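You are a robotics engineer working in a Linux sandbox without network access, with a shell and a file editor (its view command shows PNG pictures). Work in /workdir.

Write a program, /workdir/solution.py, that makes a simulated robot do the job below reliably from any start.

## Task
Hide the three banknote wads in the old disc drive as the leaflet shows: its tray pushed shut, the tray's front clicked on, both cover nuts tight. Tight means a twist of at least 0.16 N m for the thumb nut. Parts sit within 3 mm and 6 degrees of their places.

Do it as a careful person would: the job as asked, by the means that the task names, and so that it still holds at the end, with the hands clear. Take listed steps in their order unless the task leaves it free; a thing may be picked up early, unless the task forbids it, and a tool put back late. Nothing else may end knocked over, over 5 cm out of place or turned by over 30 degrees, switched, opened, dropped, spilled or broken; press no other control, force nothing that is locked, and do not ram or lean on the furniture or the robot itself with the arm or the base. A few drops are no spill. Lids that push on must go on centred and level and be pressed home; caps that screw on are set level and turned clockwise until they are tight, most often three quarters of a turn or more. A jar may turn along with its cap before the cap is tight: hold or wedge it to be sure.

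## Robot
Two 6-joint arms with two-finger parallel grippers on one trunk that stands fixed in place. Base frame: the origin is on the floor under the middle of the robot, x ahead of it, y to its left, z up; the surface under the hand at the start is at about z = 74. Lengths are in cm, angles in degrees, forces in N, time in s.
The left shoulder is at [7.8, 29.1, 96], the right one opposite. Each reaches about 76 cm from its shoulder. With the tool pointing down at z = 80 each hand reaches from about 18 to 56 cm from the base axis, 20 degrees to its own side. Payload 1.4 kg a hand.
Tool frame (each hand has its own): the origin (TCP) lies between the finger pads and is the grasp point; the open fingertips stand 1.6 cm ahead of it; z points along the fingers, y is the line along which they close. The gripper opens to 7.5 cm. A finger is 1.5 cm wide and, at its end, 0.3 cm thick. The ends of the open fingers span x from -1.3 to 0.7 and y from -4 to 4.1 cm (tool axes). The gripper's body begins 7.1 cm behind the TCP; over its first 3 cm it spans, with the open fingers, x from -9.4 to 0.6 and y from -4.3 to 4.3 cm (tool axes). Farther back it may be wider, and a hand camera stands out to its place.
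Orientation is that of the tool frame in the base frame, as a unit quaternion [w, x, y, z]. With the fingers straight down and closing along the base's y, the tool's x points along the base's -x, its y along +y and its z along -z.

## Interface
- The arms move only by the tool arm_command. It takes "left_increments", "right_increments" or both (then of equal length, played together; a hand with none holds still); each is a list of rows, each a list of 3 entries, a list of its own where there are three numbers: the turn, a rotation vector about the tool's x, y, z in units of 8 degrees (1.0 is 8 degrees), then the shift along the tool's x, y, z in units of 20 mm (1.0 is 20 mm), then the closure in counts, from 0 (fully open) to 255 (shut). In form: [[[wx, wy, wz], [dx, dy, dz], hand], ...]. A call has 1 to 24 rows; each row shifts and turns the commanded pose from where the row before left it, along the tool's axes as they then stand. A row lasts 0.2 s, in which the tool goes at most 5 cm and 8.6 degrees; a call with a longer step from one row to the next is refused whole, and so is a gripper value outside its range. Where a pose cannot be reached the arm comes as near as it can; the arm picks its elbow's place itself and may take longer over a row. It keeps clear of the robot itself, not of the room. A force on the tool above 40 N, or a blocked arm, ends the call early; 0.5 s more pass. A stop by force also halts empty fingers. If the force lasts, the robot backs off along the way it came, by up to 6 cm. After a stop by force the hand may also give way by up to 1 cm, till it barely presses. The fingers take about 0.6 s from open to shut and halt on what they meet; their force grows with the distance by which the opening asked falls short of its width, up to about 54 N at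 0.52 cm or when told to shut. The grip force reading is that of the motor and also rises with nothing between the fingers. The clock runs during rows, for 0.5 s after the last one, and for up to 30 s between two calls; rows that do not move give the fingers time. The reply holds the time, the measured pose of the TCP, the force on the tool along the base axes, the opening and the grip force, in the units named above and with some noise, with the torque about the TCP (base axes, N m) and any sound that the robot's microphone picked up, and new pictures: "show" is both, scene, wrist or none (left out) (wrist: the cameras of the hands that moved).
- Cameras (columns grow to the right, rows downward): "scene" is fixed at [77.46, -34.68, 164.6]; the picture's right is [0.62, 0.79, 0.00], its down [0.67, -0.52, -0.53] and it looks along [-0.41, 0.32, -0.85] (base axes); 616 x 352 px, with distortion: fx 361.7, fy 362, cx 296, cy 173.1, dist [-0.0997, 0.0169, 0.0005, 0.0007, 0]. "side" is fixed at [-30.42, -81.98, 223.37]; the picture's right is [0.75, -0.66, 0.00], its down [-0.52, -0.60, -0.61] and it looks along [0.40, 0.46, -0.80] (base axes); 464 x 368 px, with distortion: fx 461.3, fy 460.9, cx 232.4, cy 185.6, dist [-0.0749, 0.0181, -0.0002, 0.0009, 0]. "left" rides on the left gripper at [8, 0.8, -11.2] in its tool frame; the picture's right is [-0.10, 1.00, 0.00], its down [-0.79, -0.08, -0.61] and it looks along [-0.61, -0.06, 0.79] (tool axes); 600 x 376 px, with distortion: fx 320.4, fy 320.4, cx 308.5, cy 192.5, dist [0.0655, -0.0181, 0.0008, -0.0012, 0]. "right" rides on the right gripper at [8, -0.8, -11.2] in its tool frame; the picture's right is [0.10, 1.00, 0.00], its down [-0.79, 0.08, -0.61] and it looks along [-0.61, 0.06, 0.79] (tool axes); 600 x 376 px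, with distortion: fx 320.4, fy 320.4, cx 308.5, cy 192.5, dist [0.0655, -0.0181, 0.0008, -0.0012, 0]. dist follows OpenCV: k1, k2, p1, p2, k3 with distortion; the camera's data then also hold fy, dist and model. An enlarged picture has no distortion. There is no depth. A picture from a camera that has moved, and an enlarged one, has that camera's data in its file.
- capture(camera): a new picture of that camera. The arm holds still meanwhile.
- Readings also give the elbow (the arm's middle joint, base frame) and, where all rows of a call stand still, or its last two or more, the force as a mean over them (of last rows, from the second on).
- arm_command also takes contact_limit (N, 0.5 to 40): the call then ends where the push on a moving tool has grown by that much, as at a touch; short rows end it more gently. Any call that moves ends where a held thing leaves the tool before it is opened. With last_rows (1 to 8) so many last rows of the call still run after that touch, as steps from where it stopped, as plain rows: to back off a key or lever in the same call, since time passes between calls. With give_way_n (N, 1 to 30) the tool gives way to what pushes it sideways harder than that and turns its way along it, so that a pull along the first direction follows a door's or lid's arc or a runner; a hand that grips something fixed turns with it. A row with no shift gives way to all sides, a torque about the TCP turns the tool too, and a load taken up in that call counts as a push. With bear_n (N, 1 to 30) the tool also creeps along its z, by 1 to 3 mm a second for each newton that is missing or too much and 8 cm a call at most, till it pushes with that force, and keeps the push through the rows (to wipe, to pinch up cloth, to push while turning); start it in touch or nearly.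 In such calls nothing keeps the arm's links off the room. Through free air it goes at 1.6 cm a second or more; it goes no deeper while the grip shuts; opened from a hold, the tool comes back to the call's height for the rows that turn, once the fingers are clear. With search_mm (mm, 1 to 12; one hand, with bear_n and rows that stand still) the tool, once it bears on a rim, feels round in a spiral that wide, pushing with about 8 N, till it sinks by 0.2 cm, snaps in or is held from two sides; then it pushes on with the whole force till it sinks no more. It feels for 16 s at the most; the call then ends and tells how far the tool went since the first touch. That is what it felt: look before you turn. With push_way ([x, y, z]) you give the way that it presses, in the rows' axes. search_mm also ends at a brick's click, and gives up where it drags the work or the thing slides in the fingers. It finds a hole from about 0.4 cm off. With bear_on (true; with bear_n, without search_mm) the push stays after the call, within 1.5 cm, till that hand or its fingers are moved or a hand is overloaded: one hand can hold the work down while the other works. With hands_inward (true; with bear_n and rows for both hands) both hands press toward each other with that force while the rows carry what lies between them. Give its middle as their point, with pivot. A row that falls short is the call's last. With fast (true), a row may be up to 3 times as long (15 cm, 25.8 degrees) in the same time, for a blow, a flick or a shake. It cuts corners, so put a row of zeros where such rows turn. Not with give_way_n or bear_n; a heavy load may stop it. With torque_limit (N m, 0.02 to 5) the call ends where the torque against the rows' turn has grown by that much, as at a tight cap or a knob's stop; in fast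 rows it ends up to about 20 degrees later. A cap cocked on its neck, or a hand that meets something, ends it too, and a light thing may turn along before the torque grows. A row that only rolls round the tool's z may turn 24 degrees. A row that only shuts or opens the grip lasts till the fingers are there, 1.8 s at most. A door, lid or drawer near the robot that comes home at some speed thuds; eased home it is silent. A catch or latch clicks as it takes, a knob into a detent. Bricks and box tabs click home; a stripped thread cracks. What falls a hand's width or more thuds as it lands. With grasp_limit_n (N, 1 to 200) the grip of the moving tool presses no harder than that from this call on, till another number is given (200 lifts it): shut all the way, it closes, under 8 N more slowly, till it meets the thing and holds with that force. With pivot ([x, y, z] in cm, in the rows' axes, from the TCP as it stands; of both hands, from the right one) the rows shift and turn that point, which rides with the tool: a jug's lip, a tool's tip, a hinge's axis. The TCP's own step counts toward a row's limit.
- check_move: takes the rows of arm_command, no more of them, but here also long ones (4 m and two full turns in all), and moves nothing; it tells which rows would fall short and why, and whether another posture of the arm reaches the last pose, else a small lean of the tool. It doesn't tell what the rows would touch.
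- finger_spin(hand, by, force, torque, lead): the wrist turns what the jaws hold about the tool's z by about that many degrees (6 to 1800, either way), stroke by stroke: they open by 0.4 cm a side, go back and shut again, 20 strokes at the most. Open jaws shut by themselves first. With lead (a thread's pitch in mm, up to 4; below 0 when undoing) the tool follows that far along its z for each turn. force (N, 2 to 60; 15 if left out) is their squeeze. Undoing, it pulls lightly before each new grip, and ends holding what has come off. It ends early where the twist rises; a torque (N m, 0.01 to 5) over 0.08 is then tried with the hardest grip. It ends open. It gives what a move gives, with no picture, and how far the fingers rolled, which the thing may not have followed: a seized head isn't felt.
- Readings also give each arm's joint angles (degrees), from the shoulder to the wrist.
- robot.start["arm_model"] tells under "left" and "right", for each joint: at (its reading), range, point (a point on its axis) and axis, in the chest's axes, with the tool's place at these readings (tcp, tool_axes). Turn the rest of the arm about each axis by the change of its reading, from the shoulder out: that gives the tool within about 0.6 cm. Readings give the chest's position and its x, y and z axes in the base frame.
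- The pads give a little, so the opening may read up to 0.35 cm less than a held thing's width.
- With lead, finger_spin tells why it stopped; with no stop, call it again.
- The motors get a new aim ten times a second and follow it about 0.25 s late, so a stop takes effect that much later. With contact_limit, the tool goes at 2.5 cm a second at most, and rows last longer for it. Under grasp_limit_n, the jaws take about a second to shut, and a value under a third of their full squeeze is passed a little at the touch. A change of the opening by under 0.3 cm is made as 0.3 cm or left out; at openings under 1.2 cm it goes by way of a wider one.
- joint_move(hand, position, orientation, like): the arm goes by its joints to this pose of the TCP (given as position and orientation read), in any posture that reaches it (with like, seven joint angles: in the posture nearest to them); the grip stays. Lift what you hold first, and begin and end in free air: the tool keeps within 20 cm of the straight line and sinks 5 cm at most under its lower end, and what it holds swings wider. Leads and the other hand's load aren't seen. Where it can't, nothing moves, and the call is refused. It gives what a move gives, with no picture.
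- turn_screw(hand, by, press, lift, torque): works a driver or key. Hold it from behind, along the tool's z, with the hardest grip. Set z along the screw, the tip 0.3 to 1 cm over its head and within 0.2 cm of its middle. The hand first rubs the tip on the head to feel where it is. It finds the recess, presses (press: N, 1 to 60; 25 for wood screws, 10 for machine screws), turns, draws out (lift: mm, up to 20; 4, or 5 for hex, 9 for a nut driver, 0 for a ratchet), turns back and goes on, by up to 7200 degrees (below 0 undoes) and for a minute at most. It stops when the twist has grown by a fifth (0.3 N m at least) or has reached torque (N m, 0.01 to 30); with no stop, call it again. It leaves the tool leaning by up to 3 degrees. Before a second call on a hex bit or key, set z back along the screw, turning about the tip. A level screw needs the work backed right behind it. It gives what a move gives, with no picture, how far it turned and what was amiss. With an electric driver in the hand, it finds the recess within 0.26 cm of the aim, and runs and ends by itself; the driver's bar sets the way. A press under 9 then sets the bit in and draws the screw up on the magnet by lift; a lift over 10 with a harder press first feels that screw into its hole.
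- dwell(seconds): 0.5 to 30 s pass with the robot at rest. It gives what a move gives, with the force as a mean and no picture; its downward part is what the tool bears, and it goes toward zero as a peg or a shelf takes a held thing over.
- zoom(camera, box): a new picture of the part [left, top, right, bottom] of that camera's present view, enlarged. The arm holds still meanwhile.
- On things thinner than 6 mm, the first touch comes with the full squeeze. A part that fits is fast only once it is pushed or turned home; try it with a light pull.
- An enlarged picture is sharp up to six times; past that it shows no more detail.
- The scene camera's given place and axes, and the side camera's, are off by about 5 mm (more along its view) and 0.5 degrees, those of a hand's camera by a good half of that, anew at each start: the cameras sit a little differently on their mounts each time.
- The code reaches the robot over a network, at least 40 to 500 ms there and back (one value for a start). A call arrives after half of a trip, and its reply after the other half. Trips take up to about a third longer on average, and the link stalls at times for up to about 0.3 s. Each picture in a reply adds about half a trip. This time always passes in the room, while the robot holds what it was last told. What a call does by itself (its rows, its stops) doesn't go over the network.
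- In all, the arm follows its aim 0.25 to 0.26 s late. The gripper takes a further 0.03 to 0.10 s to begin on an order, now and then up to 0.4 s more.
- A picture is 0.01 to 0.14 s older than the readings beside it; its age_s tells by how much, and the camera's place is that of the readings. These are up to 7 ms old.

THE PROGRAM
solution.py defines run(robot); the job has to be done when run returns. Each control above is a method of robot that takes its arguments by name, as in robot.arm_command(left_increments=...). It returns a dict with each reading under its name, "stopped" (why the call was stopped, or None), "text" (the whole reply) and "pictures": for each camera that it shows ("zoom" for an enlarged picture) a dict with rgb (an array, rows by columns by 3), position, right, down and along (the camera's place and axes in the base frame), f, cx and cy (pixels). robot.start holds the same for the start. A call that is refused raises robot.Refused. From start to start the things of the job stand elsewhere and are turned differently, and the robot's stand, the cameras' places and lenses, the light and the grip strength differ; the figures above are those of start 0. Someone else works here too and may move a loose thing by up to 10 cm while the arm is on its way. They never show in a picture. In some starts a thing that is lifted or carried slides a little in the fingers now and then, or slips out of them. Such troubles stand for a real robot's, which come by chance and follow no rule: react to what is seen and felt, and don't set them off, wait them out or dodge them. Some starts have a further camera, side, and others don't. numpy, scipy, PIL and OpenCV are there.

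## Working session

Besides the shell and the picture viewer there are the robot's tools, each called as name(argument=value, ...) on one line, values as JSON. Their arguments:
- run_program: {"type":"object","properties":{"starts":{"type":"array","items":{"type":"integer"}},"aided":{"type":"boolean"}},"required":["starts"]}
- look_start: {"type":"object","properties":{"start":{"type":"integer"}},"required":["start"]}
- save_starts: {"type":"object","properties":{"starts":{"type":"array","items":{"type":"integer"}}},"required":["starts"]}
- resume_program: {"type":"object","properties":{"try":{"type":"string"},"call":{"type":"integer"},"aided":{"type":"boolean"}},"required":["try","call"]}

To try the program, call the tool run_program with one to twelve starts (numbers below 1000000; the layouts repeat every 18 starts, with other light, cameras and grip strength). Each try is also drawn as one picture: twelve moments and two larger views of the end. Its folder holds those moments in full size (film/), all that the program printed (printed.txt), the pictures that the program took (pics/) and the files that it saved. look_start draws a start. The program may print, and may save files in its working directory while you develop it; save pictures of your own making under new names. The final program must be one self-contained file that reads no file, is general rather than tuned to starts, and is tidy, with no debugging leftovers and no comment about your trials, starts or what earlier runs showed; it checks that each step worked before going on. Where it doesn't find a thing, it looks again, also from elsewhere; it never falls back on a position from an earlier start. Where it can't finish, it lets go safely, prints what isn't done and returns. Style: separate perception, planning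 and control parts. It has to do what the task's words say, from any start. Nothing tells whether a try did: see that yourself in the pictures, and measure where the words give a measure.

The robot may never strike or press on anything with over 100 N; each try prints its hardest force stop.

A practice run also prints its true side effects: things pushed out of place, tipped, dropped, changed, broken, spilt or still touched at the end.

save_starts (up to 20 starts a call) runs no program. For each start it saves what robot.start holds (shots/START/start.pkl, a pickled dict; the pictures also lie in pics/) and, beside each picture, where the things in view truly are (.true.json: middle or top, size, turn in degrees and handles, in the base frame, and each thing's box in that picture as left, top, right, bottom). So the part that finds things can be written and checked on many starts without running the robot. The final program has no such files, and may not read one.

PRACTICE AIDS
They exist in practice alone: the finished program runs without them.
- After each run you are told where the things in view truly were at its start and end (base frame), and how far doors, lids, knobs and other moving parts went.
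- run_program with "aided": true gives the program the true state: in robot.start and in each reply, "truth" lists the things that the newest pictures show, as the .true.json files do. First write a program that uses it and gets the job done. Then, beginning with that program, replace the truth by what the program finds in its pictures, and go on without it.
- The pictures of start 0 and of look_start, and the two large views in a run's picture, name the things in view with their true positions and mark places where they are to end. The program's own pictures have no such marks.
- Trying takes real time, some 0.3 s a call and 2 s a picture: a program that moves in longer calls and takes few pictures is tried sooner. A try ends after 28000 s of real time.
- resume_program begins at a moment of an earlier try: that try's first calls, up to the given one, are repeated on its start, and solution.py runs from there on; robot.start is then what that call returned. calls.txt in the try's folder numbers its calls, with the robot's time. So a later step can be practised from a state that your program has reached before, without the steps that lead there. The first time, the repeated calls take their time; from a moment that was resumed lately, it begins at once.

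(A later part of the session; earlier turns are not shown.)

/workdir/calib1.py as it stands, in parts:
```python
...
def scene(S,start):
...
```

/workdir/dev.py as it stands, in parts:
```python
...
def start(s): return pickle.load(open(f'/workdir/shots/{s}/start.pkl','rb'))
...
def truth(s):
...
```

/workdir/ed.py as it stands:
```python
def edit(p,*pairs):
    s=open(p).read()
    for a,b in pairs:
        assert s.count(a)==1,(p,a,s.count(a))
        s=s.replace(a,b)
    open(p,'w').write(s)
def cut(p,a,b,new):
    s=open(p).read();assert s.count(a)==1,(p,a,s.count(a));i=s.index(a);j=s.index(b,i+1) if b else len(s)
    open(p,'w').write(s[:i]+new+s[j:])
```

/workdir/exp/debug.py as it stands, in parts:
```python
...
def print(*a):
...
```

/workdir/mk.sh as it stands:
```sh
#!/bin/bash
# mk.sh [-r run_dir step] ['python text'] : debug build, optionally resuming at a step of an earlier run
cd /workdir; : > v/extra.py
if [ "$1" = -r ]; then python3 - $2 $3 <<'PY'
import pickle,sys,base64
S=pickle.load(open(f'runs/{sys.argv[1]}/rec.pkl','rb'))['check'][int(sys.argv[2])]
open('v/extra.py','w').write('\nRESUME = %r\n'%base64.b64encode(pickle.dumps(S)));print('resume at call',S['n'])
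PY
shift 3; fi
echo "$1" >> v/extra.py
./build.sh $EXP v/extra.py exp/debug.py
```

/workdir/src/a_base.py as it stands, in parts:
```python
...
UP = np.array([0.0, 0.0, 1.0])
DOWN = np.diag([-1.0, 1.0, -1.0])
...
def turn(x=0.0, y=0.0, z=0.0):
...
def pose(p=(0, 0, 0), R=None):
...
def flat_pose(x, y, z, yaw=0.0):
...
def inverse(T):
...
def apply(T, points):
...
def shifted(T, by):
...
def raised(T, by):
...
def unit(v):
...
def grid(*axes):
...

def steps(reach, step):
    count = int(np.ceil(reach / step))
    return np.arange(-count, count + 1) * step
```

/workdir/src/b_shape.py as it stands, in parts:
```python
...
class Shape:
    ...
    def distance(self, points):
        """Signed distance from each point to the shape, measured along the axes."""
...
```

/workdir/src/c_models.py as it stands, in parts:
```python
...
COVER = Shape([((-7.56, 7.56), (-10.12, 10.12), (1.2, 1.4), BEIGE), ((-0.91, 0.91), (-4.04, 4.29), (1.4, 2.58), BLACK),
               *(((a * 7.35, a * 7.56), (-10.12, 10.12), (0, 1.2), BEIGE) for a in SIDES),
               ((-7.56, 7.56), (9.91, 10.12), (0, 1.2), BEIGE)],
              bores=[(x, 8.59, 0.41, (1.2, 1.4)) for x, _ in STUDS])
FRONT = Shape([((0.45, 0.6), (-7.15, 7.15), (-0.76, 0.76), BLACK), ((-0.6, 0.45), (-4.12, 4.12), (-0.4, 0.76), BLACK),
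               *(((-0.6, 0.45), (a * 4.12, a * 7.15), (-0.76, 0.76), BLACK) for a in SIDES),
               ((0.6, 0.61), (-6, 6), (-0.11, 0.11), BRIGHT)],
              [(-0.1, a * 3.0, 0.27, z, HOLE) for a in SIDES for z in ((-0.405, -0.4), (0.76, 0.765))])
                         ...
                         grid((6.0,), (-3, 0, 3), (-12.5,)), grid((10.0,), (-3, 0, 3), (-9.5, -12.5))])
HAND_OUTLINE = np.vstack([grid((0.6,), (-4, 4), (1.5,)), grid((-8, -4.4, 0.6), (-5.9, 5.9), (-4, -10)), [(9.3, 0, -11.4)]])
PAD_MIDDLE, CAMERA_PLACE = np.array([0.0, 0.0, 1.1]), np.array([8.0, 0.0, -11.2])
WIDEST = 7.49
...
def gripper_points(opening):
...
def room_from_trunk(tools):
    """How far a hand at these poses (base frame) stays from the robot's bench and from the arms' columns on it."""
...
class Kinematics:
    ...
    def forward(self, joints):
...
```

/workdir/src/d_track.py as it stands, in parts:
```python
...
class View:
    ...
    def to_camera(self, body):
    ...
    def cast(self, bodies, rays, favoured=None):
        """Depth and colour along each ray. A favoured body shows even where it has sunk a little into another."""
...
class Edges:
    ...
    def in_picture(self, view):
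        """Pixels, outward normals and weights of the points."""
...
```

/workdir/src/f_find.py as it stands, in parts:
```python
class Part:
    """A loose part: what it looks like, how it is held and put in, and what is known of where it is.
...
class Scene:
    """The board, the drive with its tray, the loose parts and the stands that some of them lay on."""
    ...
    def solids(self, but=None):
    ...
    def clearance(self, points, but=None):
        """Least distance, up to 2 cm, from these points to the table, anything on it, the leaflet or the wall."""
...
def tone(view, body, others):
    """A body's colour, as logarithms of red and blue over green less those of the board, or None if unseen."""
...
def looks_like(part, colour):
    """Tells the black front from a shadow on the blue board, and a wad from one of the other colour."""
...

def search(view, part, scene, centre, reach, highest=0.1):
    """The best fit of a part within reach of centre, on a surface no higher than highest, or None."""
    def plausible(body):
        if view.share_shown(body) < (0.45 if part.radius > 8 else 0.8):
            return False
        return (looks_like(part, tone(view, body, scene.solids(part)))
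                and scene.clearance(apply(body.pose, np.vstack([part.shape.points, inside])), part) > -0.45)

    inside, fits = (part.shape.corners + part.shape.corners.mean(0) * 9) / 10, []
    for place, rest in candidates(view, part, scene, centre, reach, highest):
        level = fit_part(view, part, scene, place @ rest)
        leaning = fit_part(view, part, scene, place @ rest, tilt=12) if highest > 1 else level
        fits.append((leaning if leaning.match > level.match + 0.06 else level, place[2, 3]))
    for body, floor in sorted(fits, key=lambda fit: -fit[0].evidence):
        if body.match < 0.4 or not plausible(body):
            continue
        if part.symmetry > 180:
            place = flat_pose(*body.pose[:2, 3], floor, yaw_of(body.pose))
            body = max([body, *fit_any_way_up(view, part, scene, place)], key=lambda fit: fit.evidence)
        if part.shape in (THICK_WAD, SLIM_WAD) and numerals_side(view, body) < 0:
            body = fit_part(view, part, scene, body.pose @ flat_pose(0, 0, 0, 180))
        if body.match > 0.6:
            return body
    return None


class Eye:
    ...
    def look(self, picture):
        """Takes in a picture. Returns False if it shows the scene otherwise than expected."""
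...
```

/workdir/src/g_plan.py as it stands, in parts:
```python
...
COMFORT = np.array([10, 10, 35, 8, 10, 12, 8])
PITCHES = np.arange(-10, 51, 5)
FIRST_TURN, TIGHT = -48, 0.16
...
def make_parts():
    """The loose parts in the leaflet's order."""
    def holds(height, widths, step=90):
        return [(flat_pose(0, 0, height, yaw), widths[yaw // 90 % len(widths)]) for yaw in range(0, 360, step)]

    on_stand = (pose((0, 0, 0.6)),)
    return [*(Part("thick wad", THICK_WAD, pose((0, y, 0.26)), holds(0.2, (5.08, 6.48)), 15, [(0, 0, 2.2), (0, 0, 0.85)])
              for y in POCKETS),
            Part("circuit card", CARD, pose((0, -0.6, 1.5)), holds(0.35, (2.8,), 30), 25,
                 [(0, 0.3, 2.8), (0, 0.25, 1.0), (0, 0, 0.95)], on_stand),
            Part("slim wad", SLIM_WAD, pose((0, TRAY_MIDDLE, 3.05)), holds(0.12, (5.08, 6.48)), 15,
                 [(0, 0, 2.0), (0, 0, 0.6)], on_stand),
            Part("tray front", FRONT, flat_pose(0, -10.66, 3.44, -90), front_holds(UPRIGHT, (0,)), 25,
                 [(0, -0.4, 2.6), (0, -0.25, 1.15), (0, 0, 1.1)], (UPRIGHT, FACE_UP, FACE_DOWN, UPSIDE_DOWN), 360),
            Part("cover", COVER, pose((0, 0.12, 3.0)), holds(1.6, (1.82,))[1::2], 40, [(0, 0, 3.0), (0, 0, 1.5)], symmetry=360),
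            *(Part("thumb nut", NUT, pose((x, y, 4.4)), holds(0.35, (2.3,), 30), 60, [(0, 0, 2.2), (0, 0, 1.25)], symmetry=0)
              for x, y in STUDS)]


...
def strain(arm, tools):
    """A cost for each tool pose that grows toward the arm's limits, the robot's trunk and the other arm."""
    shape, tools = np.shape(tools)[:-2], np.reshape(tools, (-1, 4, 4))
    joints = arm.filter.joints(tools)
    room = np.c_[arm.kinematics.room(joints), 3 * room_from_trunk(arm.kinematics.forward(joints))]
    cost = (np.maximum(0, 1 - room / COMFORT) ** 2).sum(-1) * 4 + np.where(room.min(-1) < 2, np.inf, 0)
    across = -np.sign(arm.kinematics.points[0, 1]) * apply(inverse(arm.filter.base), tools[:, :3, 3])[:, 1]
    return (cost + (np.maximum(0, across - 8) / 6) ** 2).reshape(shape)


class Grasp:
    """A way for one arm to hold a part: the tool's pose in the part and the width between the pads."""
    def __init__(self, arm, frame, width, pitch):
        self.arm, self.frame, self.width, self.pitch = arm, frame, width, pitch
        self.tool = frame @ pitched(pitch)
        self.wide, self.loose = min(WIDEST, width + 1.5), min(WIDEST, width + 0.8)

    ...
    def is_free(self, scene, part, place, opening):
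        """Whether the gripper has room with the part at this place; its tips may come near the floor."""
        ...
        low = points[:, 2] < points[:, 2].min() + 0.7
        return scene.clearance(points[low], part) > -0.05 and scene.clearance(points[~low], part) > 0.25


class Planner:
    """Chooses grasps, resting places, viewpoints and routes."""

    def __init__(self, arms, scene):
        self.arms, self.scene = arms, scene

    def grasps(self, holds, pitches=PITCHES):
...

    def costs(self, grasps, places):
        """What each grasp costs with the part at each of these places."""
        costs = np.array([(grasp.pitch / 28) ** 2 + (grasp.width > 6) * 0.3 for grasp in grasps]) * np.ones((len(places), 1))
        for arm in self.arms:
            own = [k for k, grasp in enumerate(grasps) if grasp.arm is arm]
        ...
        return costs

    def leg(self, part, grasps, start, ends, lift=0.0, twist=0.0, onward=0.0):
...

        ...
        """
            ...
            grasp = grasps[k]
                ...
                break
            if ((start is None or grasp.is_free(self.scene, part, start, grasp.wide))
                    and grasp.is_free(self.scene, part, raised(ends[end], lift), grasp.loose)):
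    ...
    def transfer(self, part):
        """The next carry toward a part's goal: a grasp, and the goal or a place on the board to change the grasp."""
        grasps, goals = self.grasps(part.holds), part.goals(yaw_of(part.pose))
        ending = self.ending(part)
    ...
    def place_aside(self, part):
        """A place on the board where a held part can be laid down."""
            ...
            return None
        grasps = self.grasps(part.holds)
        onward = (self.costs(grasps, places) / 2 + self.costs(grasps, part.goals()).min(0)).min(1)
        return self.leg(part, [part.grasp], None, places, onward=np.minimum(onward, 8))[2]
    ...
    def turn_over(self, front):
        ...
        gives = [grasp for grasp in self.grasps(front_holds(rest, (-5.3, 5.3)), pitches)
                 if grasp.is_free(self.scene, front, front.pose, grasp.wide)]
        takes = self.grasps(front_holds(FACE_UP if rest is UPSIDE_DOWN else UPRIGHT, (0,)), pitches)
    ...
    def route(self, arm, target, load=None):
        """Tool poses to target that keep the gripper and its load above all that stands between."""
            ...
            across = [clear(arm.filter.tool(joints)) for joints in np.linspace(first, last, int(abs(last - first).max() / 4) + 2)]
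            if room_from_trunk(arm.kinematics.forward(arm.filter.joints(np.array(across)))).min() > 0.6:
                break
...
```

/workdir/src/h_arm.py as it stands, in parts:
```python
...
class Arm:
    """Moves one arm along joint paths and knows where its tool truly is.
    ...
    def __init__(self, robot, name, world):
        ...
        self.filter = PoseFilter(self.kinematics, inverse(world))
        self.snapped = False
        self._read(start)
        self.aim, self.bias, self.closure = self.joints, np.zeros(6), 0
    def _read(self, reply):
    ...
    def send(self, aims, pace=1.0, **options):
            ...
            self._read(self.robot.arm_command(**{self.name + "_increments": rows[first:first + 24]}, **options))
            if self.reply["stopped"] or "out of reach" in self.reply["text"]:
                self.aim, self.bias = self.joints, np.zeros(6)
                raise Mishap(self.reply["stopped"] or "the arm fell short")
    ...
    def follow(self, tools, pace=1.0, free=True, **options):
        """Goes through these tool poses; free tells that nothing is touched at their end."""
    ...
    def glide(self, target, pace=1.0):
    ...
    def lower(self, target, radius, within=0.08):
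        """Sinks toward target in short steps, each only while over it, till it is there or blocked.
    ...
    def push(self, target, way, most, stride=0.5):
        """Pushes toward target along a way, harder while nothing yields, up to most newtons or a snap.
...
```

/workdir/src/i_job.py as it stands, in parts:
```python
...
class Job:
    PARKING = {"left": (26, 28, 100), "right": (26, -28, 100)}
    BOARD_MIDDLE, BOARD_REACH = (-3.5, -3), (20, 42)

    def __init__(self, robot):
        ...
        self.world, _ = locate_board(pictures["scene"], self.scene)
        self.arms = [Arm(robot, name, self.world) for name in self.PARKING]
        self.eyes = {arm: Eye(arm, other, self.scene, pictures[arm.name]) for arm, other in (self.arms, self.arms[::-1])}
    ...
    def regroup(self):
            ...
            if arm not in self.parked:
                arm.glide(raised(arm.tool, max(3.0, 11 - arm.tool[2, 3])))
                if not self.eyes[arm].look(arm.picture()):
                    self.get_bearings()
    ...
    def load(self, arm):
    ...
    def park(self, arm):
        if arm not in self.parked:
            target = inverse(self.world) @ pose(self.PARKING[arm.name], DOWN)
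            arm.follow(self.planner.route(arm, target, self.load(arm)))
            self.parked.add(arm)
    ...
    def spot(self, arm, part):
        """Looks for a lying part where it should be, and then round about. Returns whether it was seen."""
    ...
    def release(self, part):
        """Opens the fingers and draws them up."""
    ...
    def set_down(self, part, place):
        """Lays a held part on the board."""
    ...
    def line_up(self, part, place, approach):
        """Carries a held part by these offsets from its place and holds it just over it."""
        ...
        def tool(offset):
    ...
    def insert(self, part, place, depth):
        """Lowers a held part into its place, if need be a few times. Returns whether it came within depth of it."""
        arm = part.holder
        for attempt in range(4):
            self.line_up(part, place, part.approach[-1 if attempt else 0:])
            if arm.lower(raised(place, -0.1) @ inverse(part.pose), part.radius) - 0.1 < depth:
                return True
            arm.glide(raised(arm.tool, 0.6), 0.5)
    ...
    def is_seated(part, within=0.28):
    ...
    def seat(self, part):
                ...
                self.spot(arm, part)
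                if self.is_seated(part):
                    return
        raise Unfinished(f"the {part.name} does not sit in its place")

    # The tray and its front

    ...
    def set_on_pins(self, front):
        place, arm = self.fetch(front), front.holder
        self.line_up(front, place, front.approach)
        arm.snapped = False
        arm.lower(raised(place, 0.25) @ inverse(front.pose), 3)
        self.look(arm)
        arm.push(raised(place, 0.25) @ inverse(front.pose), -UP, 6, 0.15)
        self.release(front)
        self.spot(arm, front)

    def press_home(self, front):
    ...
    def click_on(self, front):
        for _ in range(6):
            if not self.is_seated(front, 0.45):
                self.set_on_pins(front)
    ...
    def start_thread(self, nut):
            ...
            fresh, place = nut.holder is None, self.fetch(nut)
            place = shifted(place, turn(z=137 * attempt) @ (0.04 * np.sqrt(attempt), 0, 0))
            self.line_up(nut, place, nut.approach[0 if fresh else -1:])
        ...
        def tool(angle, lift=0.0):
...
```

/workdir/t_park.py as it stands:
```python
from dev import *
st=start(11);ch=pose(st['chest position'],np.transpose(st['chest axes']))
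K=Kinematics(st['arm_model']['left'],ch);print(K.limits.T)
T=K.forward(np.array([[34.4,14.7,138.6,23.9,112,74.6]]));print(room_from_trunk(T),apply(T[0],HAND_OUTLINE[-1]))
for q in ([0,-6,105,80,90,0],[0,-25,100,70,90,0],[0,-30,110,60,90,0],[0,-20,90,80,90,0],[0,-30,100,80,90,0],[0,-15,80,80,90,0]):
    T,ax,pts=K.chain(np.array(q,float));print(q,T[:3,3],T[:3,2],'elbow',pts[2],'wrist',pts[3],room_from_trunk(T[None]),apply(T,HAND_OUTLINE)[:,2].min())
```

```bash
cd /workdir && cat > t_cover2.py <<'EOF'
from dev import *
class R: pass
for s in map(int,sys.argv[1:]):
    st=start(s);T=truth(s);O=np.r_[[x for x in T if x['name']=='old disc drive'][0]['centre'][:2],74.8]
    r=R();r.start=st;arms=[Arm(r,h,pose(O)) for h in ('left','right')];S=Scene(make_parts());P=Planner(arms,S);S.tray_out=0
    c=S.parts[5];c.pose=flat_pose(2,25.15,0,0)
    print(s,O[:2])
    for a in arms:
      for yaw in (90,270):
        for y in (-2.8,0,2.8):
            G=[Grasp(a,flat_pose(0,y,1.6,yaw),1.82,p) for p in np.arange(-45,51,5)]
            o=[]
            for g in G:
                x=strain(a,c.goal@g.tool)+np.isinf(strain(a,raised(c.goal@g.tool,6)))*99;b=strain(a,c.pose@g.tool)+np.isinf(strain(a,raised(c.pose@g.tool,6)))*99
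                own=COVER.distance(apply(g.tool,gripper_points(g.wide))).min()
                if x<4 and own>0: o.append(f"{g.pitch}({x:.1f}{'D' if b<4 else ''}{'' if g.is_free(S,c,c.goal,g.loose) else '!'})")
            if o: print('  ',a.name,yaw,y,' '.join(o))
EOF
OMP_NUM_THREADS=1 python3 t_cover2.py 10 16 13 2 11 4; python3 t_park.py
```

```text
10 [53.3 -7. ]
   left 270 -2.8 50(1.2D)
   left 270 0 45(1.1D) 50(0.3D)
   left 270 2.8 40(1.1D) 45(0.3D) 50(0.0D)
   right 90 -2.8 15(0.8) 20(0.3) 25(0.1) 30(0.0) 35(0.0) 40(0.0) 45(0.0) 50(0.0)
   right 90 0 25(0.4) 30(0.1) 35(0.0) 40(0.0) 45(0.0) 50(0.0)
   right 90 2.8 30(0.4) 35(0.1) 40(0.0) 45(0.0) 50(0.0)
   right 270 -2.8 -45(0.0) -40(0.0) -35(0.0) -30(0.0) -25(0.0) -20(0.0) -15(0.0) -10(0.0) -5(0.1) 0(0.5)
   right 270 0 -45(0.0) -40(0.0) -35(0.0) -30(0.0) -25(0.0) -20(0.0) -15(0.1) -10(0.3) -5(0.9) 0(1.9)
   right 270 2.8 -40(0.0) -35(0.1) -30(0.1) -25(0.2) -20(0.4) -15(0.7) -10(1.4)
16 [53.3 -2. ]
   left 90 0 -45(2.7D) -40(2.4D) -35(2.3D) -30(2.4D) -25(2.7D)
   left 90 2.8 -45(1.0D) -40(0.9D) -35(0.9D) -30(0.9D) -25(1.2D) -20(1.6D) -15(2.4D)
   left 270 -2.8 45(0.4D) 50(0.1D)
   left 270 0 40(0.5D) 45(0.1D) 50(0.0D)
   left 270 2.8 35(0.5D) 40(0.1D) 45(0.0D) 50(0.0D)
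   right 90 -2.8 25(0.9) 30(0.3) 35(0.1) 40(0.0) 45(0.0) 50(0.0)
   right 90 0 30(0.9) 35(0.3) 40(0.0) 45(0.0) 50(0.0)
   right 90 2.8 35(0.9) 40(0.3) 45(0.0) 50(0.0)
   right 270 -2.8 -45(0.0) -40(0.0) -35(0.0) -30(0.0) -25(0.1) -20(0.2) -15(0.5) -10(1.1) -5(2.1)
   right 270 0 -45(0.5) -40(0.5) -35(0.5) -30(0.6) -25(0.8) -20(1.1) -15(1.7) -10(2.8)
   right 270 2.8 -40(1.8) -35(1.7) -30(1.8) -25(2.1) -20(2.7) -15(3.9)
13 [53.3  3. ]
   left 90 -2.8 -40(1.1D) -35(1.1D) -30(1.2D) -25(1.4D) -20(1.9D) -15(2.8D)
   left 90 0 -45(0.2) -40(0.2D) -35(0.2D) -30(0.3D) -25(0.4D) -20(0.6D) -15(1.1D) -10(1.9D)
   left 90 2.8 -45(0.0) -40(0.0) -35(0.0) -30(0.0D) -25(0.0D) -20(0.0D) -15(0.2D) -10(0.6D) -5(1.3D)
   left 270 -2.8 35(0.6D) 40(0.1D) 45(0.0D) 50(0.0D)
   left 270 0 30(0.6D) 35(0.2D) 40(0.0D) 45(0.0D) 50(0.0)
   left 270 2.8 25(0.5D) 30(0.2D) 35(0.0D) 40(0.0D) 45(0.0) 50(0.0)
   right 90 -2.8 35(0.8) 40(0.2) 45(0.0) 50(0.0)
   right 90 0 40(0.8) 45(0.2) 50(0.0)
   right 90 2.8 45(0.8) 50(0.2)
   right 270 -2.8 -45(1.7) -40(1.5) -35(1.4) -30(1.5) -25(1.8) -20(2.3) -15(3.4)
2 [48.3 -7. ]
   left 270 -2.8 35(0.8D) 40(0.1D) 45(0.0D) 50(0.0D)
   left 270 0 30(0.7D) 35(0.1D) 40(0.0D) 45(0.0D) 50(0.0D)
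   left 270 2.8 25(0.6D) 30(0.1D) 35(0.0D) 40(0.0D) 45(0.0D) 50(0.0D)
   right 90 -2.8 -5(0.4) 0(0.1) 5(0.0) 10(0.0) 15(0.0) 20(0.0) 25(0.0) 30(0.0) 35(0.0) 40(0.0) 45(0.0) 50(0.0D)
   right 90 0 0(0.7) 5(0.2) 10(0.0) 15(0.0) 20(0.0) 25(0.0) 30(0.0) 35(0.0) 40(0.0) 45(0.0) 50(0.0)
   right 90 2.8 10(0.3) 15(0.0) 20(0.0) 25(0.0) 30(0.0) 35(0.0) 40(0.0) 45(0.0) 50(0.0)
   right 270 -2.8 -45(0.0) -40(0.0) -35(0.0) -30(0.0) -25(0.0) -20(0.0) -15(0.0) -10(0.0) -5(0.2) 0(0.6) 5(1.2) 10(2.1)
   right 270 0 -45(0.0) -40(0.0) -35(0.0) -30(0.0) -25(0.0) -20(0.1) -15(0.3) -10(0.6) -5(1.1) 0(1.7) 5(2.6)
   right 270 2.8 -40(0.2) -35(0.3) -30(0.4) -25(0.6) -20(0.9) -15(1.2) -10(1.8) -5(2.4)
11 [ 43.3 -12. ]
   left 270 -2.8 35(1.3D) 40(1.0D) 45(1.0D) 50(0.9D)
   left 270 0 30(0.5D) 35(0.3D) 40(0.3D) 45(0.3D) 50(0.3D)
   left 270 2.8 25(0.2D) 30(0.0D) 35(0.0D) 40(0.0D) 45(0.0D) 50(0.0D)
   right 90 -2.8 -30(0.0) -25(0.0) -20(0.0) -15(0.0) -10(0.0) -5(0.0) 0(0.0) 5(0.0) 10(0.0) 15(0.0) 20(0.0) 25(0.0D) 30(0.0D) 35(0.0D) 40(0.0D) 45(0.0D) 50(0.0D)
   right 90 0 -20(0.0) -15(0.0) -10(0.0) -5(0.0) 0(0.0) 5(0.0) 10(0.0) 15(0.0) 20(0.0) 25(0.0) 30(0.0) 35(0.0D) 40(0.0D) 45(0.0D) 50(0.0D)
   right 90 2.8 -15(0.0) -10(0.0) -5(0.0) 0(0.0) 5(0.0) 10(0.0) 15(0.0) 20(0.0) 25(0.0) 30(0.0) 35(0.0) 40(0.0D) 45(0.0D) 50(0.0D)
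   right 270 -2.8 -45(0.0) -40(0.0) -35(0.0) -30(0.0) -25(0.0) -20(0.0) -15(0.0) -10(0.0) -5(0.0) 0(0.0) 5(0.2) 10(0.7) 15(1.6)
   right 270 0 -45(0.0) -40(0.0) -35(0.0) -30(0.0) -25(0.0) -20(0.0) -15(0.0) -10(0.0) -5(0.1) 0(0.5) 5(1.1) 10(2.1)
   right 270 2.8 -40(0.0) -35(0.0) -30(0.0) -25(0.0) -20(0.0) -15(0.2) -10(0.5) -5(1.0) 0(1.7) 5(2.8)
4 [53.3  8. ]
   left 90 -2.8 -40(0.0) -35(0.0D) -30(0.0D) -25(0.0D) -20(0.1D) -15(0.3D) -10(0.8D) -5(1.7D)
   left 90 0 -45(0.0) -40(0.0) -35(0.0) -30(0.0) -25(0.0D) -20(0.0D) -15(0.0D) -10(0.1D) -5(0.5D) 0(1.2D)
   left 90 2.8 -45(0.0) -40(0.0) -35(0.0) -30(0.0) -25(0.0) -20(0.0) -15(0.0D) -10(0.0D) -5(0.1D) 0(0.3D) 5(0.8D)
   left 270 -2.8 25(0.7D) 30(0.2D) 35(0.0D) 40(0.0D) 45(0.0) 50(0.0)
   left 270 0 20(0.6D) 25(0.2D) 30(0.0D) 35(0.0D) 40(0.0) 45(0.0) 50(0.0)
   left 270 2.8 15(0.6D) 20(0.2D) 25(0.0D) 30(0.0) 35(0.0) 40(0.0) 45(0.0) 50(0.0)
   right 90 -2.8 45(0.6) 50(0.1)
   right 90 0 50(0.6)
[[-148.  -88.    2.  -88.    2. -118.]
 [ 173.  118.  175.   88.  178.  118.]]
[1.26] [18.56  8.92 85.  ]
[0, -6, 105, 80, 90, 0] [ 26.38  29.99 100.25] [ 0.02 -0.   -1.  ] elbow [  5.22  29.98 122.27] wrist [ 30.37  29.98 124.36] [8.19] 98.74354279491216
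[0, -25, 100, 70, 90, 0] [ 29.12  29.99 109.86] [ 0.57  0.   -0.82] elbow [ -3.17  29.97 119.93] wrist [ 18.95  29.98 132.07] [10.57] 108.28837106848555
[0, -30, 110, 60, 90, 0] [ 29.95  29.99 107.79] [ 0.64  0.   -0.77] elbow [ -5.22  29.97 118.87] wrist [ 17.88  29.98 129.03] [7.25] 106.25959994775785
[0, -20, 90, 80, 90, 0] [ 28.13  29.99 111.82] [ 0.5   0.   -0.87] elbow [ -1.05  29.97 120.82] wrist [ 19.93  29.98 134.83] [13.75] 110.22366841979014
[0, -30, 100, 80, 90, 0] [ 23.96  29.99 109.88] [ 0.5   0.   -0.87] elbow [ -5.22  29.97 118.87] wrist [ 15.76  29.98 132.89] [9.92] 108.27791050995613
[0, -15, 80, 80, 90, 0] [ 31.    29.99 115.09] [ 0.57  0.   -0.82] elbow [  1.15  29.98 121.51] wrist [ 20.83  29.98 137.3 ] [15.8] 113.52007418895673
```

```bash
cd /workdir && cp -r src old/src_ctx8a && cat > v/e1.py <<'EOF'
import sys; sys.path.insert(0,'/workdir')
from ed import *
edit('src/a_base.py',('''def steps(reach, step):''','''def spiral(number, pitch):
    """The level offset for a try with this number; the tries fill a growing disc evenly."""
    return turn(z=137.5 * number) @ (pitch * np.sqrt(number), 0, 0)


def steps(reach, step):'''))
edit('src/f_find.py',
('''def search(view, part, scene, centre, reach, highest=0.1):''','''def is_seen_through(view, body, solids):
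    """Whether the view shows edges that the body would hide if it were truly there."""
    hidden, found = 0.0, 0.0
    for solid in solids:
        edges = solid.edges(view, solids)
        local = apply(view.to_camera(solid), edges.points)
        behind = view.cast([body], unit(local))[0] < np.linalg.norm(local, axis=1) - 0.02
        hidden += edges.in_picture(view)[2][behind].sum()
        found += edges.search(view, 1.5)[2][behind].sum()
    return found > 0.55 * hidden + 2


def search(view, part, scene, centre, reach, highest=0.1):'''),
('''        return (looks_like(part, tone(view, body, scene.solids(part)))
                and scene''','''        solids = scene.solids(part)
        return (looks_like(part, tone(view, body, solids)) and not is_seen_through(view, body, solids)
                and scene'''))
edit('src/g_plan.py',
('PITCHES = np.arange(-10, 51, 5)','PITCHES, COVER_PITCHES = np.arange(-10, 51, 5), np.arange(-20, 36, 5)'),
('[(0, -0.4, 2.6), (0, -0.25, 1.15), (0, 0, 1.1)]','[(0, -0.4, 2.3), (0, -0.25, 0.8), (0, 0, 0.75)]'),
('''Part("cover", COVER, pose((0, 0.12, 3.0)), holds(1.6, (1.82,))[1::2], 40, [(0, 0, 3.0), (0, 0, 1.5)], symmetry=360),''',
'''Part("cover", COVER, pose((0, 0.12, 3.0)), on_handle, 50, [(-6, 0, 3.2), (0, 0, 3.0), (0, 0, 1.5)], symmetry=360),'''),
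('''    on_stand = (pose((0, 0, 0.6)),)
''','''    on_stand = (pose((0, 0, 0.6)),)
    on_handle = [(flat_pose(0, y, 1.6, yaw), 1.82) for y in (0, -2.6, 2.6) for yaw in (90, 270)]
'''),
('3 * room_from_trunk(arm.kinematics.forward(joints))]','3 * room_from_trunk(arm.kinematics.forward(joints)) - 3.5]'),
('.min() > 0.6:','.min() > 1.6:'),
('''    def costs(self, grasps, places):
        """What each grasp costs with the part at each of these places."""
        costs = np.array([(grasp.pitch / 28) ** 2 + (grasp.width > 6) * 0.3 for grasp in grasps]) * np.ones((len(places), 1))
''','''    def grasps_on(self, part):
        return self.grasps(part.holds, COVER_PITCHES if part.shape is COVER else PITCHES)

    def costs(self, grasps, places):
        """What each grasp costs with the part at each of these places."""
        costs = np.tile([grasp.cost for grasp in grasps], (len(places), 1))
'''),
('''        self.wide, self.loose =''','''        self.cost = (pitch / 28) ** 2 + 0.3 * (width > 6) + 0.3 * abs(frame[1, 3])
        self.wide, self.loose ='''),
('''grasps, goals = self.grasps(part.holds), part''','''grasps, goals = self.grasps_on(part), part'''),
('''        grasps = self.grasps(part.holds)
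        onward''','''        grasps = self.grasps_on(part)
        onward'''),
('''        return scene.clearance(points[low], part) > -0.05 and scene.clearance(points[~low], part) > 0.25
''','''        return scene.clearance(points[low], part) > -0.05 and scene.clearance(points[~low], part) > 0.25

    def gets_round(self, scene, part, place):
        """Whether the fingers have room to go round the part at this place, if need be opened less wide."""
        if not self.is_free(scene, part, place, self.wide):
            self.wide = self.loose
        return self.is_free(scene, part, place, self.wide)
'''),
('grasp.is_free(self.scene, part, start, grasp.wide))','grasp.gets_round(self.scene, part, start))'),
('if grasp.is_free(self.scene, front, front.pose, grasp.wide)]','if grasp.gets_round(self.scene, front, front.pose)]'),
)
edit('src/i_job.py',
('''    PARKING = {"left": (26, 28, 100), "right": (26, -28, 100)}
''','''    PARKING = np.array([0.0, -20, 90, 78, 90, 0])
'''),
('for name in self.PARKING]','for name in ("left", "right")]'),
('''            target = inverse(self.world) @ pose(self.PARKING[arm.name], DOWN)
            arm.follow(self.planner.route(arm, target, self.load(arm)))''','''            arm.follow(self.planner.route(arm, arm.filter.tool(self.PARKING), self.load(arm)))'''),
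('''        for attempt in range(4):
            self.line_up(part, place, part.approach[-1 if attempt else 0:])
            if arm.lower(raised(place, -0.1) @ inverse(part.pose), part.radius) - 0.1 < depth:
''','''        for attempt in range(10):
            aim = shifted(place, spiral(attempt, 0.06))
            self.line_up(part, aim, part.approach[-1 if attempt else 0:])
            if arm.lower(raised(aim, -0.1) @ inverse(part.pose), min(part.radius, 3 if part.shape is FRONT else 99)) - 0.1 < depth:
'''),
('''                if self.is_seated(part):
                    return
''','''                if self.is_seated(part):
                    return
            else:
                self.set_down(part, self.planner.place_aside(part))
'''),
('''        self.line_up(front, place, front.approach)
        arm.snapped = False
        arm.lower(raised(place, 0.25) @ inverse(front.pose), 3)
        self.look(arm)
        arm.push(raised(place, 0.25) @ inverse(front.pose), -UP, 6, 0.15)
        self.release(front)
        self.spot(arm, front)
''','''        arm.snapped = False
        if self.insert(front, raised(place, 0.35), 0.15):
            self.release(front)
            self.spot(arm, front)
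        else:
            self.set_down(front, self.planner.place_aside(front))
'''),
('is_seated(front, 0.45)','is_seated(front, 0.55)'),
('shifted(place, turn(z=137 * attempt) @ (0.04 * np.sqrt(attempt), 0, 0))','shifted(place, spiral(attempt, 0.04))'),
)
EOF
python3 v/e1.py && OMP_NUM_THREADS=1 python3 t_plan.py 0 1 2 3 4 10 7 9 11 12 13 16
```

```text
0 [43.3  3. ] 5 lrlr green l+5h-0e134/52 | green l+0h-0e129/65 | card r+0h-60e85/62 | slim r+10h-0e136/65 | front views llll
   over 2.0s l+0 y-5.3 [ 54.  47.  89.  44.  90. -23.] [21. 39. 83. 53. 52.  8.] -> +0 [  49.   14.  138.  -21.   70. -106.] @[34.  6. 87.] z[-0.16 -0.59 -0.79] [ 0.2   0.76 -0.62] direct=True aside(-15,-3,-0)
   r+0h-0e95/68 | cover l+0h-90e98/60 | nut r+20h90e136/57 Sl+0h80/150 | nut l+5h-60e63/63 Sl+5h80/150
1 [38.3 -7. ] 5 lrlr green r-5h-0e44/87 | green l+0h-0e140/54 | card r+0h-30e91/93 | slim r-5h-0e128/84 | front views rlrl NOROLL NONE | cover l+10h-90e109/57 | nut r-5h150e140/92 Sr+0h160/150 | nut r+0h-30e140/46 Sl+10h70/150
2 [48.3 -7. ] 3 lrlr green l+0h-90e112/104@(-13,17) r+10h-0e58/75 | green l+25h-0e140/59 | card r+5h-60e61/65 | slim r+5h-0e113/60 | front views lrll r+0h90e100/77@(3,-21) r+0h-0e78/63 | cover l+30h-90e83/48 | nut r+5h150e130/62 Sl+5h70/150 | nut r+30h60e132/57 Sl+30h20/100
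3 [48.3  3. ] 2 lrlr green l+20h-0e123/61 | green l+10h-0e125/62 | card r+20h30e89/61 | slim r+15h-0e129/53 | front views lllr l+30h-0e118/52 | cover l+15h-90e82/58 | nut r+25h60e127/56 Sl+0h80/150 | nut l+15h-0e69/58 Sl+20h50/140
4 [53.3  8. ] 2 lrlr green l-10h90e117/53 | green l+15h-0e118/61 | card r+35h30e92/58 | slim r+35h-0e138/54 | front views llll l+30h-0e112/51 | cover l-10h90e51/58 | nut l-5h90e58/87 Sl+0h90/150 | nut l+25h-0e77/65 Sl+30h40/110
10 [53.3 -7. ] 9 lrlr green r+25h90e48/63 | green l+0h-90e97/91@(-13,17) r+20h-0e60/56 | card r+20h-0e66/64 | slim r+15h-0e112/58 | front views rrlr
   over 1.8s r+10 y-5.3 [ 29.  35. 109.  28.  84. -36.] [29. 39. 90. 36. 39. 12.] -> +0 [ 21.  16. 120.  12.  67.  57.] @[40.  6. 87.] z[-0.24  0.76 -0.61] [ 0.31 -0.53 -0.79] direct=False aside(-15,21,-0)
   r+20h-0e48/80 | cover l+0h90e55/93@(-7,23) r+35h90e45/65 | nut r+20h60e118/60 Sl+20h30/130 | nut r+40h60e117/53 Sl+40h10/80
7 [43.3 -2. ] 5 lrlr green l+20h-90e139/61 | green l+5h-0e135/60 | card r+0h-30e76/65 | slim r+0h-0e124/62 | front views lrlr
   over 1.6s r+10 y5.3 [ 44.  38. 104.  30.  96.  40.] [27. 45. 79. 44. 38.  7.] -> +0 [ 50.   5. 135.   2.  84. -98.] @[34.  0. 87.] z[-0.24  0.76 -0.61] [ 0.31 -0.53 -0.79] direct=False aside(-15,-3,-0)
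   r+0h-0e108/77 | cover l+10h-90e97/57 | nut r+10h60e140/59 Sl+0h70/150 | nut l+15h-30e61/71 Sl+10h50/150
9 [48.3 -2. ] 3 lrlr green l+25h-0e139/50 | green l+15h-0e134/57 | card r+0h-60e59/52 | slim r+10h-0e122/59 | front views lrll r+0h90e88/72@(3,-21) r+5h-0e77/65 | cover l+25h-90e82/57 | nut r+20h60e133/64 Sl+0h70/150 | nut l+20h-0e61/58 Sl+25h30/110
11 [ 43.3 -12. ] 3 lrlr green r+0h-0e61/84 | green r-10h-90e55/101 | card r+0h-30e64/84 | slim r+0h-0e116/81 | front views rrrr r-10h-0e140/72 | cover l+30h-90e98/55 | nut r+0h30e138/72 Sr+0h150/150 | nut r+15h60e141/62 Sr+15h110/150
12 [43.3 -7. ] 4 lrlr green r+15h90e62/96 | green l+0h-90e137/115@(-13,17) r+5h-0e63/71 | card r+0h-30e72/76 | slim r+0h-0e121/73 | front views lllr r+0h90e111/95@(3,-21) r+0h-0e97/84 | cover l+20h-90e98/55 | nut r+0h150e136/81 Sl+0h70/150 | nut r+20h60e137/58 Sl+20h30/130
13 [53.3  3. ] 3 lrlr green l+30h-0e114/59 | green l+15h-0e116/47 | card r+30h30e85/63 | slim r+25h-0e128/51 | front views llll r+5h120e64/70@(-1,-21) r+20h-0e72/63 | cover l-20h90e53/59 | nut l+25h60e48/75 Sl+5h80/150 | nut l+25h-0e70/56 Sl+35h30/100
16 [53.3 -2. ] 4 lrlr green l+0h30e97/89@(-11,15) r+25h-0e56/72 | green l+25h-0e132/55 | card r+20h30e66/53 | slim r+20h-0e121/56 | front views lrlr r+0h120e74/86@(-3,-21) r+15h-0e83/63 | cover l-20h90e56/54 | nut r+25h60e125/55 Sl+10h40/150 | nut l+30h-0e69/56 Sl+35h20/90
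```

```bash
cd /workdir && cat t_body.py; echo ----; cat t_body2.py; sed -n 50,66p runs/028_start11/log.txt | cut -c1-200
```

```text
from dev import *
import re,collections
O=pickle.load(open('runs/027_start1/body.pkl','rb'))
st=start(1);K=Kinematics(st['arm_model']['right'],pose(st['chest position'],np.transpose(st['chest axes'])))
free,hit=[],[];why=collections.Counter()
rows=collections.defaultdict(list)
for y,z,h,p,T,text in O:
    m=re.search(r'\(row (\d+): ([^;]*);',text)
    k=int(m.group(1))-1 if m else len(T);w=m.group(2) if m else 'ok';why[w]+=1
    free+=list(T[3:k])
    if 'body' in w: hit.append((T[k],k,y,z,h,p))
    rows[(y,z)].append(f"{yaw_of(T[3]):.0f}/{p}:{T[min(k,len(T)-1)][0,3]:.1f}{'B' if 'body' in w else '-'}")
print(why)
if __name__=='__main__':
  for k,v in rows.items():print(k,' '.join(v))
----
from t_body import *
from scipy.optimize import minimize
F=np.array(free);H=np.array([h[0] for h in hit]);first=np.array([h[1]<=3 for h in hit])
def clear(T,p):
    X0,Z1,R,ZC,cx,cz,cr,w,wz,xb=p
    P=np.vstack([grid((.6,),(-4,4),(1.5,)),grid((-xb,.6),(-4.3,4.3),(-7.1,)),grid((-xb,-4.4,.6),(-w,w),(wz,)),[(cx,0,cz)]]);r=np.r_[np.zeros(len(P)-1),cr]
    Q=np.einsum('nij,pj->npi',T[:,:3,:3],P)+T[:,None,:3,3]
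    def box(a,b): return np.hypot(np.maximum(a,0),np.maximum(b,0))+np.minimum(np.maximum(a,b),0)
    d=np.minimum(box(Q[...,0]-X0,Q[...,2]-Z1),box(np.hypot(Q[...,0]-6,abs(Q[...,1])-30)-R,Q[...,2]-ZC))-r
    return d.min(1)
def loss(p): return (np.maximum(0,-clear(F,p))**2).sum()*.3+(np.maximum(0,clear(H,p))**2).sum()
best=None
rng=np.random.default_rng(0)
for k in range(4):
    p0=np.array([15,84,5,100,8,-11.2,3,5,-9,9.4])+rng.normal(size=10)*(k>0)
    r=minimize(loss,p0,method='Powell',options=dict(maxiter=12))
    print(r.fun,r.x)
    if best is None or r.fun<best.fun: best=r
p=best.x;print(np.percentile(clear(F,p),[0,1,5]),np.percentile(clear(H,p),[50,80,95,100]))
for h,c in zip(hit,clear(H,p)):
    if c>1:print(h[1:],h[0][0,3],c)
  48      pick thick wad <left p25 h-0 w5.08>
  51        look left 0.91 [ 0.64  0.02  0.11 -0.49 -0.6  -0.  ] wad:0.97/93[-14.62 29.64 -0.02 y43.4 t0.1] cover:0.95/82
  53        look left 0.88 [-0.06 -0.01 -0.01 -0.07  0.13 -0.12] wad:0.91/107[-14.61 29.65 -0.02 y43.4 t0.1] cover:0.94/50
  56        settle [-14.95 29.33 3.63 y43.4 t155.0] 0.15 -> None (2) [-0.12  0.06 -0.14  0.27  0.16 -0.22]
  57        SHORT ["left hand out of reach, approached as far as the arm can: row 1 (row 1: the arm would meet the robot's body; short by 0.4 cm and 0.0 degrees)"]
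Starting over: the arm fell short
  57  regroup 
  59    look left 0.93 [ 0.02 -0.04 -0.   -0.07 -0.05 -0.08] wad:0.96/66[-14.62 29.64 -0.02 y43.4 t0.1] cover:0.96/90
===== 2 second thick wad into its pocket call 59 cpu 53
  59  seat thick wad
  59    fetch thick wad
  59      transfer thick wad -> (<left p25 h-0 w5.08> [0.00 2.60 0.26 y-0.0 t0.0] True) (0) 
  59      pick thick wad <left p25 h-0 w5.08>
  62        look left 0.89 [ 0.03  0.05  0.03  0.06 -0.09  0.13] wad:0.93/105[-14.61 29.64 -0.03 y43.3 t0.1] cover:0.94/82
  63        SHORT ["left hand out of reach, approached as far as the arm can: row 3 (row 3: the arm would meet the robot's body; short by 0.3 cm and 0.0 degrees)"]
Starting over: the arm fell short
  63  regroup 
```

```bash
cd /workdir && cat > v/e1.py <<'EOF'
import sys; sys.path.insert(0,'/workdir')
from ed import *
edit('src/g_plan.py',('3 * room_from_trunk(arm.kinematics.forward(joints)) - 3.5]','3 * room_from_trunk(arm.kinematics.forward(joints))]'),('.min() > 1.6:','.min() > 0.6:'))
edit('src/c_models.py',('''HAND_OUTLINE = np.vstack([grid((0.6,), (-4, 4), (1.5,)), grid((-8, -4.4, 0.6), (-5.9, 5.9), (-4, -10)), [(9.3, 0, -11.4)]])''',
'''HAND_OUTLINE = np.vstack([grid((0.6,), (-4, 4), (1.5,)), grid((-8, -4.4, 0.6), (-5.9, 5.9), (-4, -10)),
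                          grid((9.6,), (-3, 3), (-10.5, -12.5))])'''))
EOF
python3 v/e1.py && python3 t_park.py | sed -n 3p; OMP_NUM_THREADS=1 python3 t_plan.py 1 11 7 0; python3 - <<'EOF'
import os;os.chdir('/workdir')
from t_body import *
F=np.array(free);H=np.array([h[0] for h in hit])
print(np.percentile(room_from_trunk(F),[0,1,5,10]),np.percentile(room_from_trunk(H),[0,20,50,80,95,100]))
EOF
```

```text
[-0.71] [16.09 10.68 86.06]
1 [38.3 -7. ] 5 lrlr green r+0h-0e52/94 | green l+5h-90e148/62 | card r+0h-30e91/93 | slim r-5h-0e128/84 | front views rlrl
   over 1.9s r+10 y-5.3 [  46.   24.  128.   32.   81. -114.] [ 32.  29. 109.   9.  46.  35.] -> +0 [ 19.  23. 110.  24.  59.  40.] @[40.  6. 87.] z[-0.03  0.79 -0.61] [ 0.16 -0.59 -0.79] direct=False aside(-9,25,-0)
   r+20h-0e59/124 | cover l+10h-90e109/57 | nut r-5h-0e140/72 Sr+0h160/150 | nut r+5h150e147/61 Sl+10h70/150
11 [ 43.3 -12. ] 2 lrlr green r+0h-0e61/84 | green r-10h-90e55/101 | card r+0h-30e64/84 | slim r+0h-0e116/81 | front views rrrr r-10h-0e140/72 | cover l+30h-90e98/55 | nut r+0h30e138/72 Sr+0h150/150 | nut r+15h60e141/62 Sr+15h110/150
7 [43.3 -2. ] 5 lrlr green l+20h-90e139/61 | green l+5h-0e135/60 | card r+0h-30e76/65 | slim r+0h-0e124/62 | front views lrlr
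   over 2.0s l+10 y5.3 [50. 46. 89. 39. 98. 53.] [ 64.   6. 134.   5.  74. -99.] -> +0 [ 21.  20. 121.  32.  38.   9.] @[28. -6. 87.] z[-0.01 -0.63 -0.78] [-0.2   0.76 -0.62] direct=False aside(3,-21,180)
   r+0h-0e97/77 | cover l+10h-90e97/57 | nut r+10h60e140/59 Sl+0h70/150 | nut l+15h-0e61/70 Sl+10h50/150
0 [43.3  3. ] 5 lrlr green l+5h-0e134/52 | green l+0h-0e129/65 | card r+0h-60e85/62 | slim r+10h-0e136/65 | front views llll
   over 1.9s l+0 y-5.3 [ 54.  47.  89.  44.  90. -23.] [21. 39. 83. 53. 52.  8.] -> +0 [  49.   14.  138.  -21.   70. -106.] @[34.  6. 87.] z[-0.16 -0.59 -0.79] [ 0.2   0.76 -0.62] direct=True aside(-15,-3,-0)
   r+0h-0e95/68 | cover l+0h-90e98/60 | nut r+20h90e136/57 Sl+0h80/150 | nut l+5h-60e63/63 Sl+5h80/150
Counter({"the arm would meet the robot's body": 159, 'ok': 59, 'joint 6 at its end (1 is at the shoulder)': 16, 'joint 4 at its end (1 is at the shoulder)': 13})
[-3.98 -1.24 -0.26  0.59] [-4.08 -1.36 -0.98 -0.5  -0.07  0.98]
```

```bash
cd /workdir && cat > v/e1.py <<'EOF'
import sys; sys.path.insert(0,'/workdir')
from ed import *
edit('src/i_job.py',('min(part.radius, 3 if part.shape is FRONT else 99))','part.radius)'),
('''                arm.glide(raised(arm.tool, max(3.0, 11 - arm.tool[2, 3])))
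''','''                arm.glide(raised(arm.tool, max(0.0, 11 - arm.tool[2, 3])))
'''))
edit('src/h_arm.py',('''        self.snapped = False
        self._read(start)''','''        self.snapped, self.barred = False, []
        self._read(start)'''),
('''            if self.reply["stopped"] or "out of reach" in self.reply["text"]:
                self.aim''','''            fell_short = "out of reach" in self.reply["text"]
            if fell_short:
                self.barred.append(self.joints)
            if fell_short or self.reply["stopped"]:
                self.aim'''))
edit('src/g_plan.py',('''    across = -np.sign''','''    cost += sum(5 * np.exp(-((joints - posture) ** 2).sum(-1) / 25 ** 2) for posture in arm.barred)
    across = -np.sign'''),
('''that grows toward the arm's limits, the robot's trunk and the other arm."""''','''that grows toward the arm's limits, the trunk, the other arm and barred postures."""'''))
EOF
python3 v/e1.py && ./mk.sh
```

```text
2197 solution.py
```

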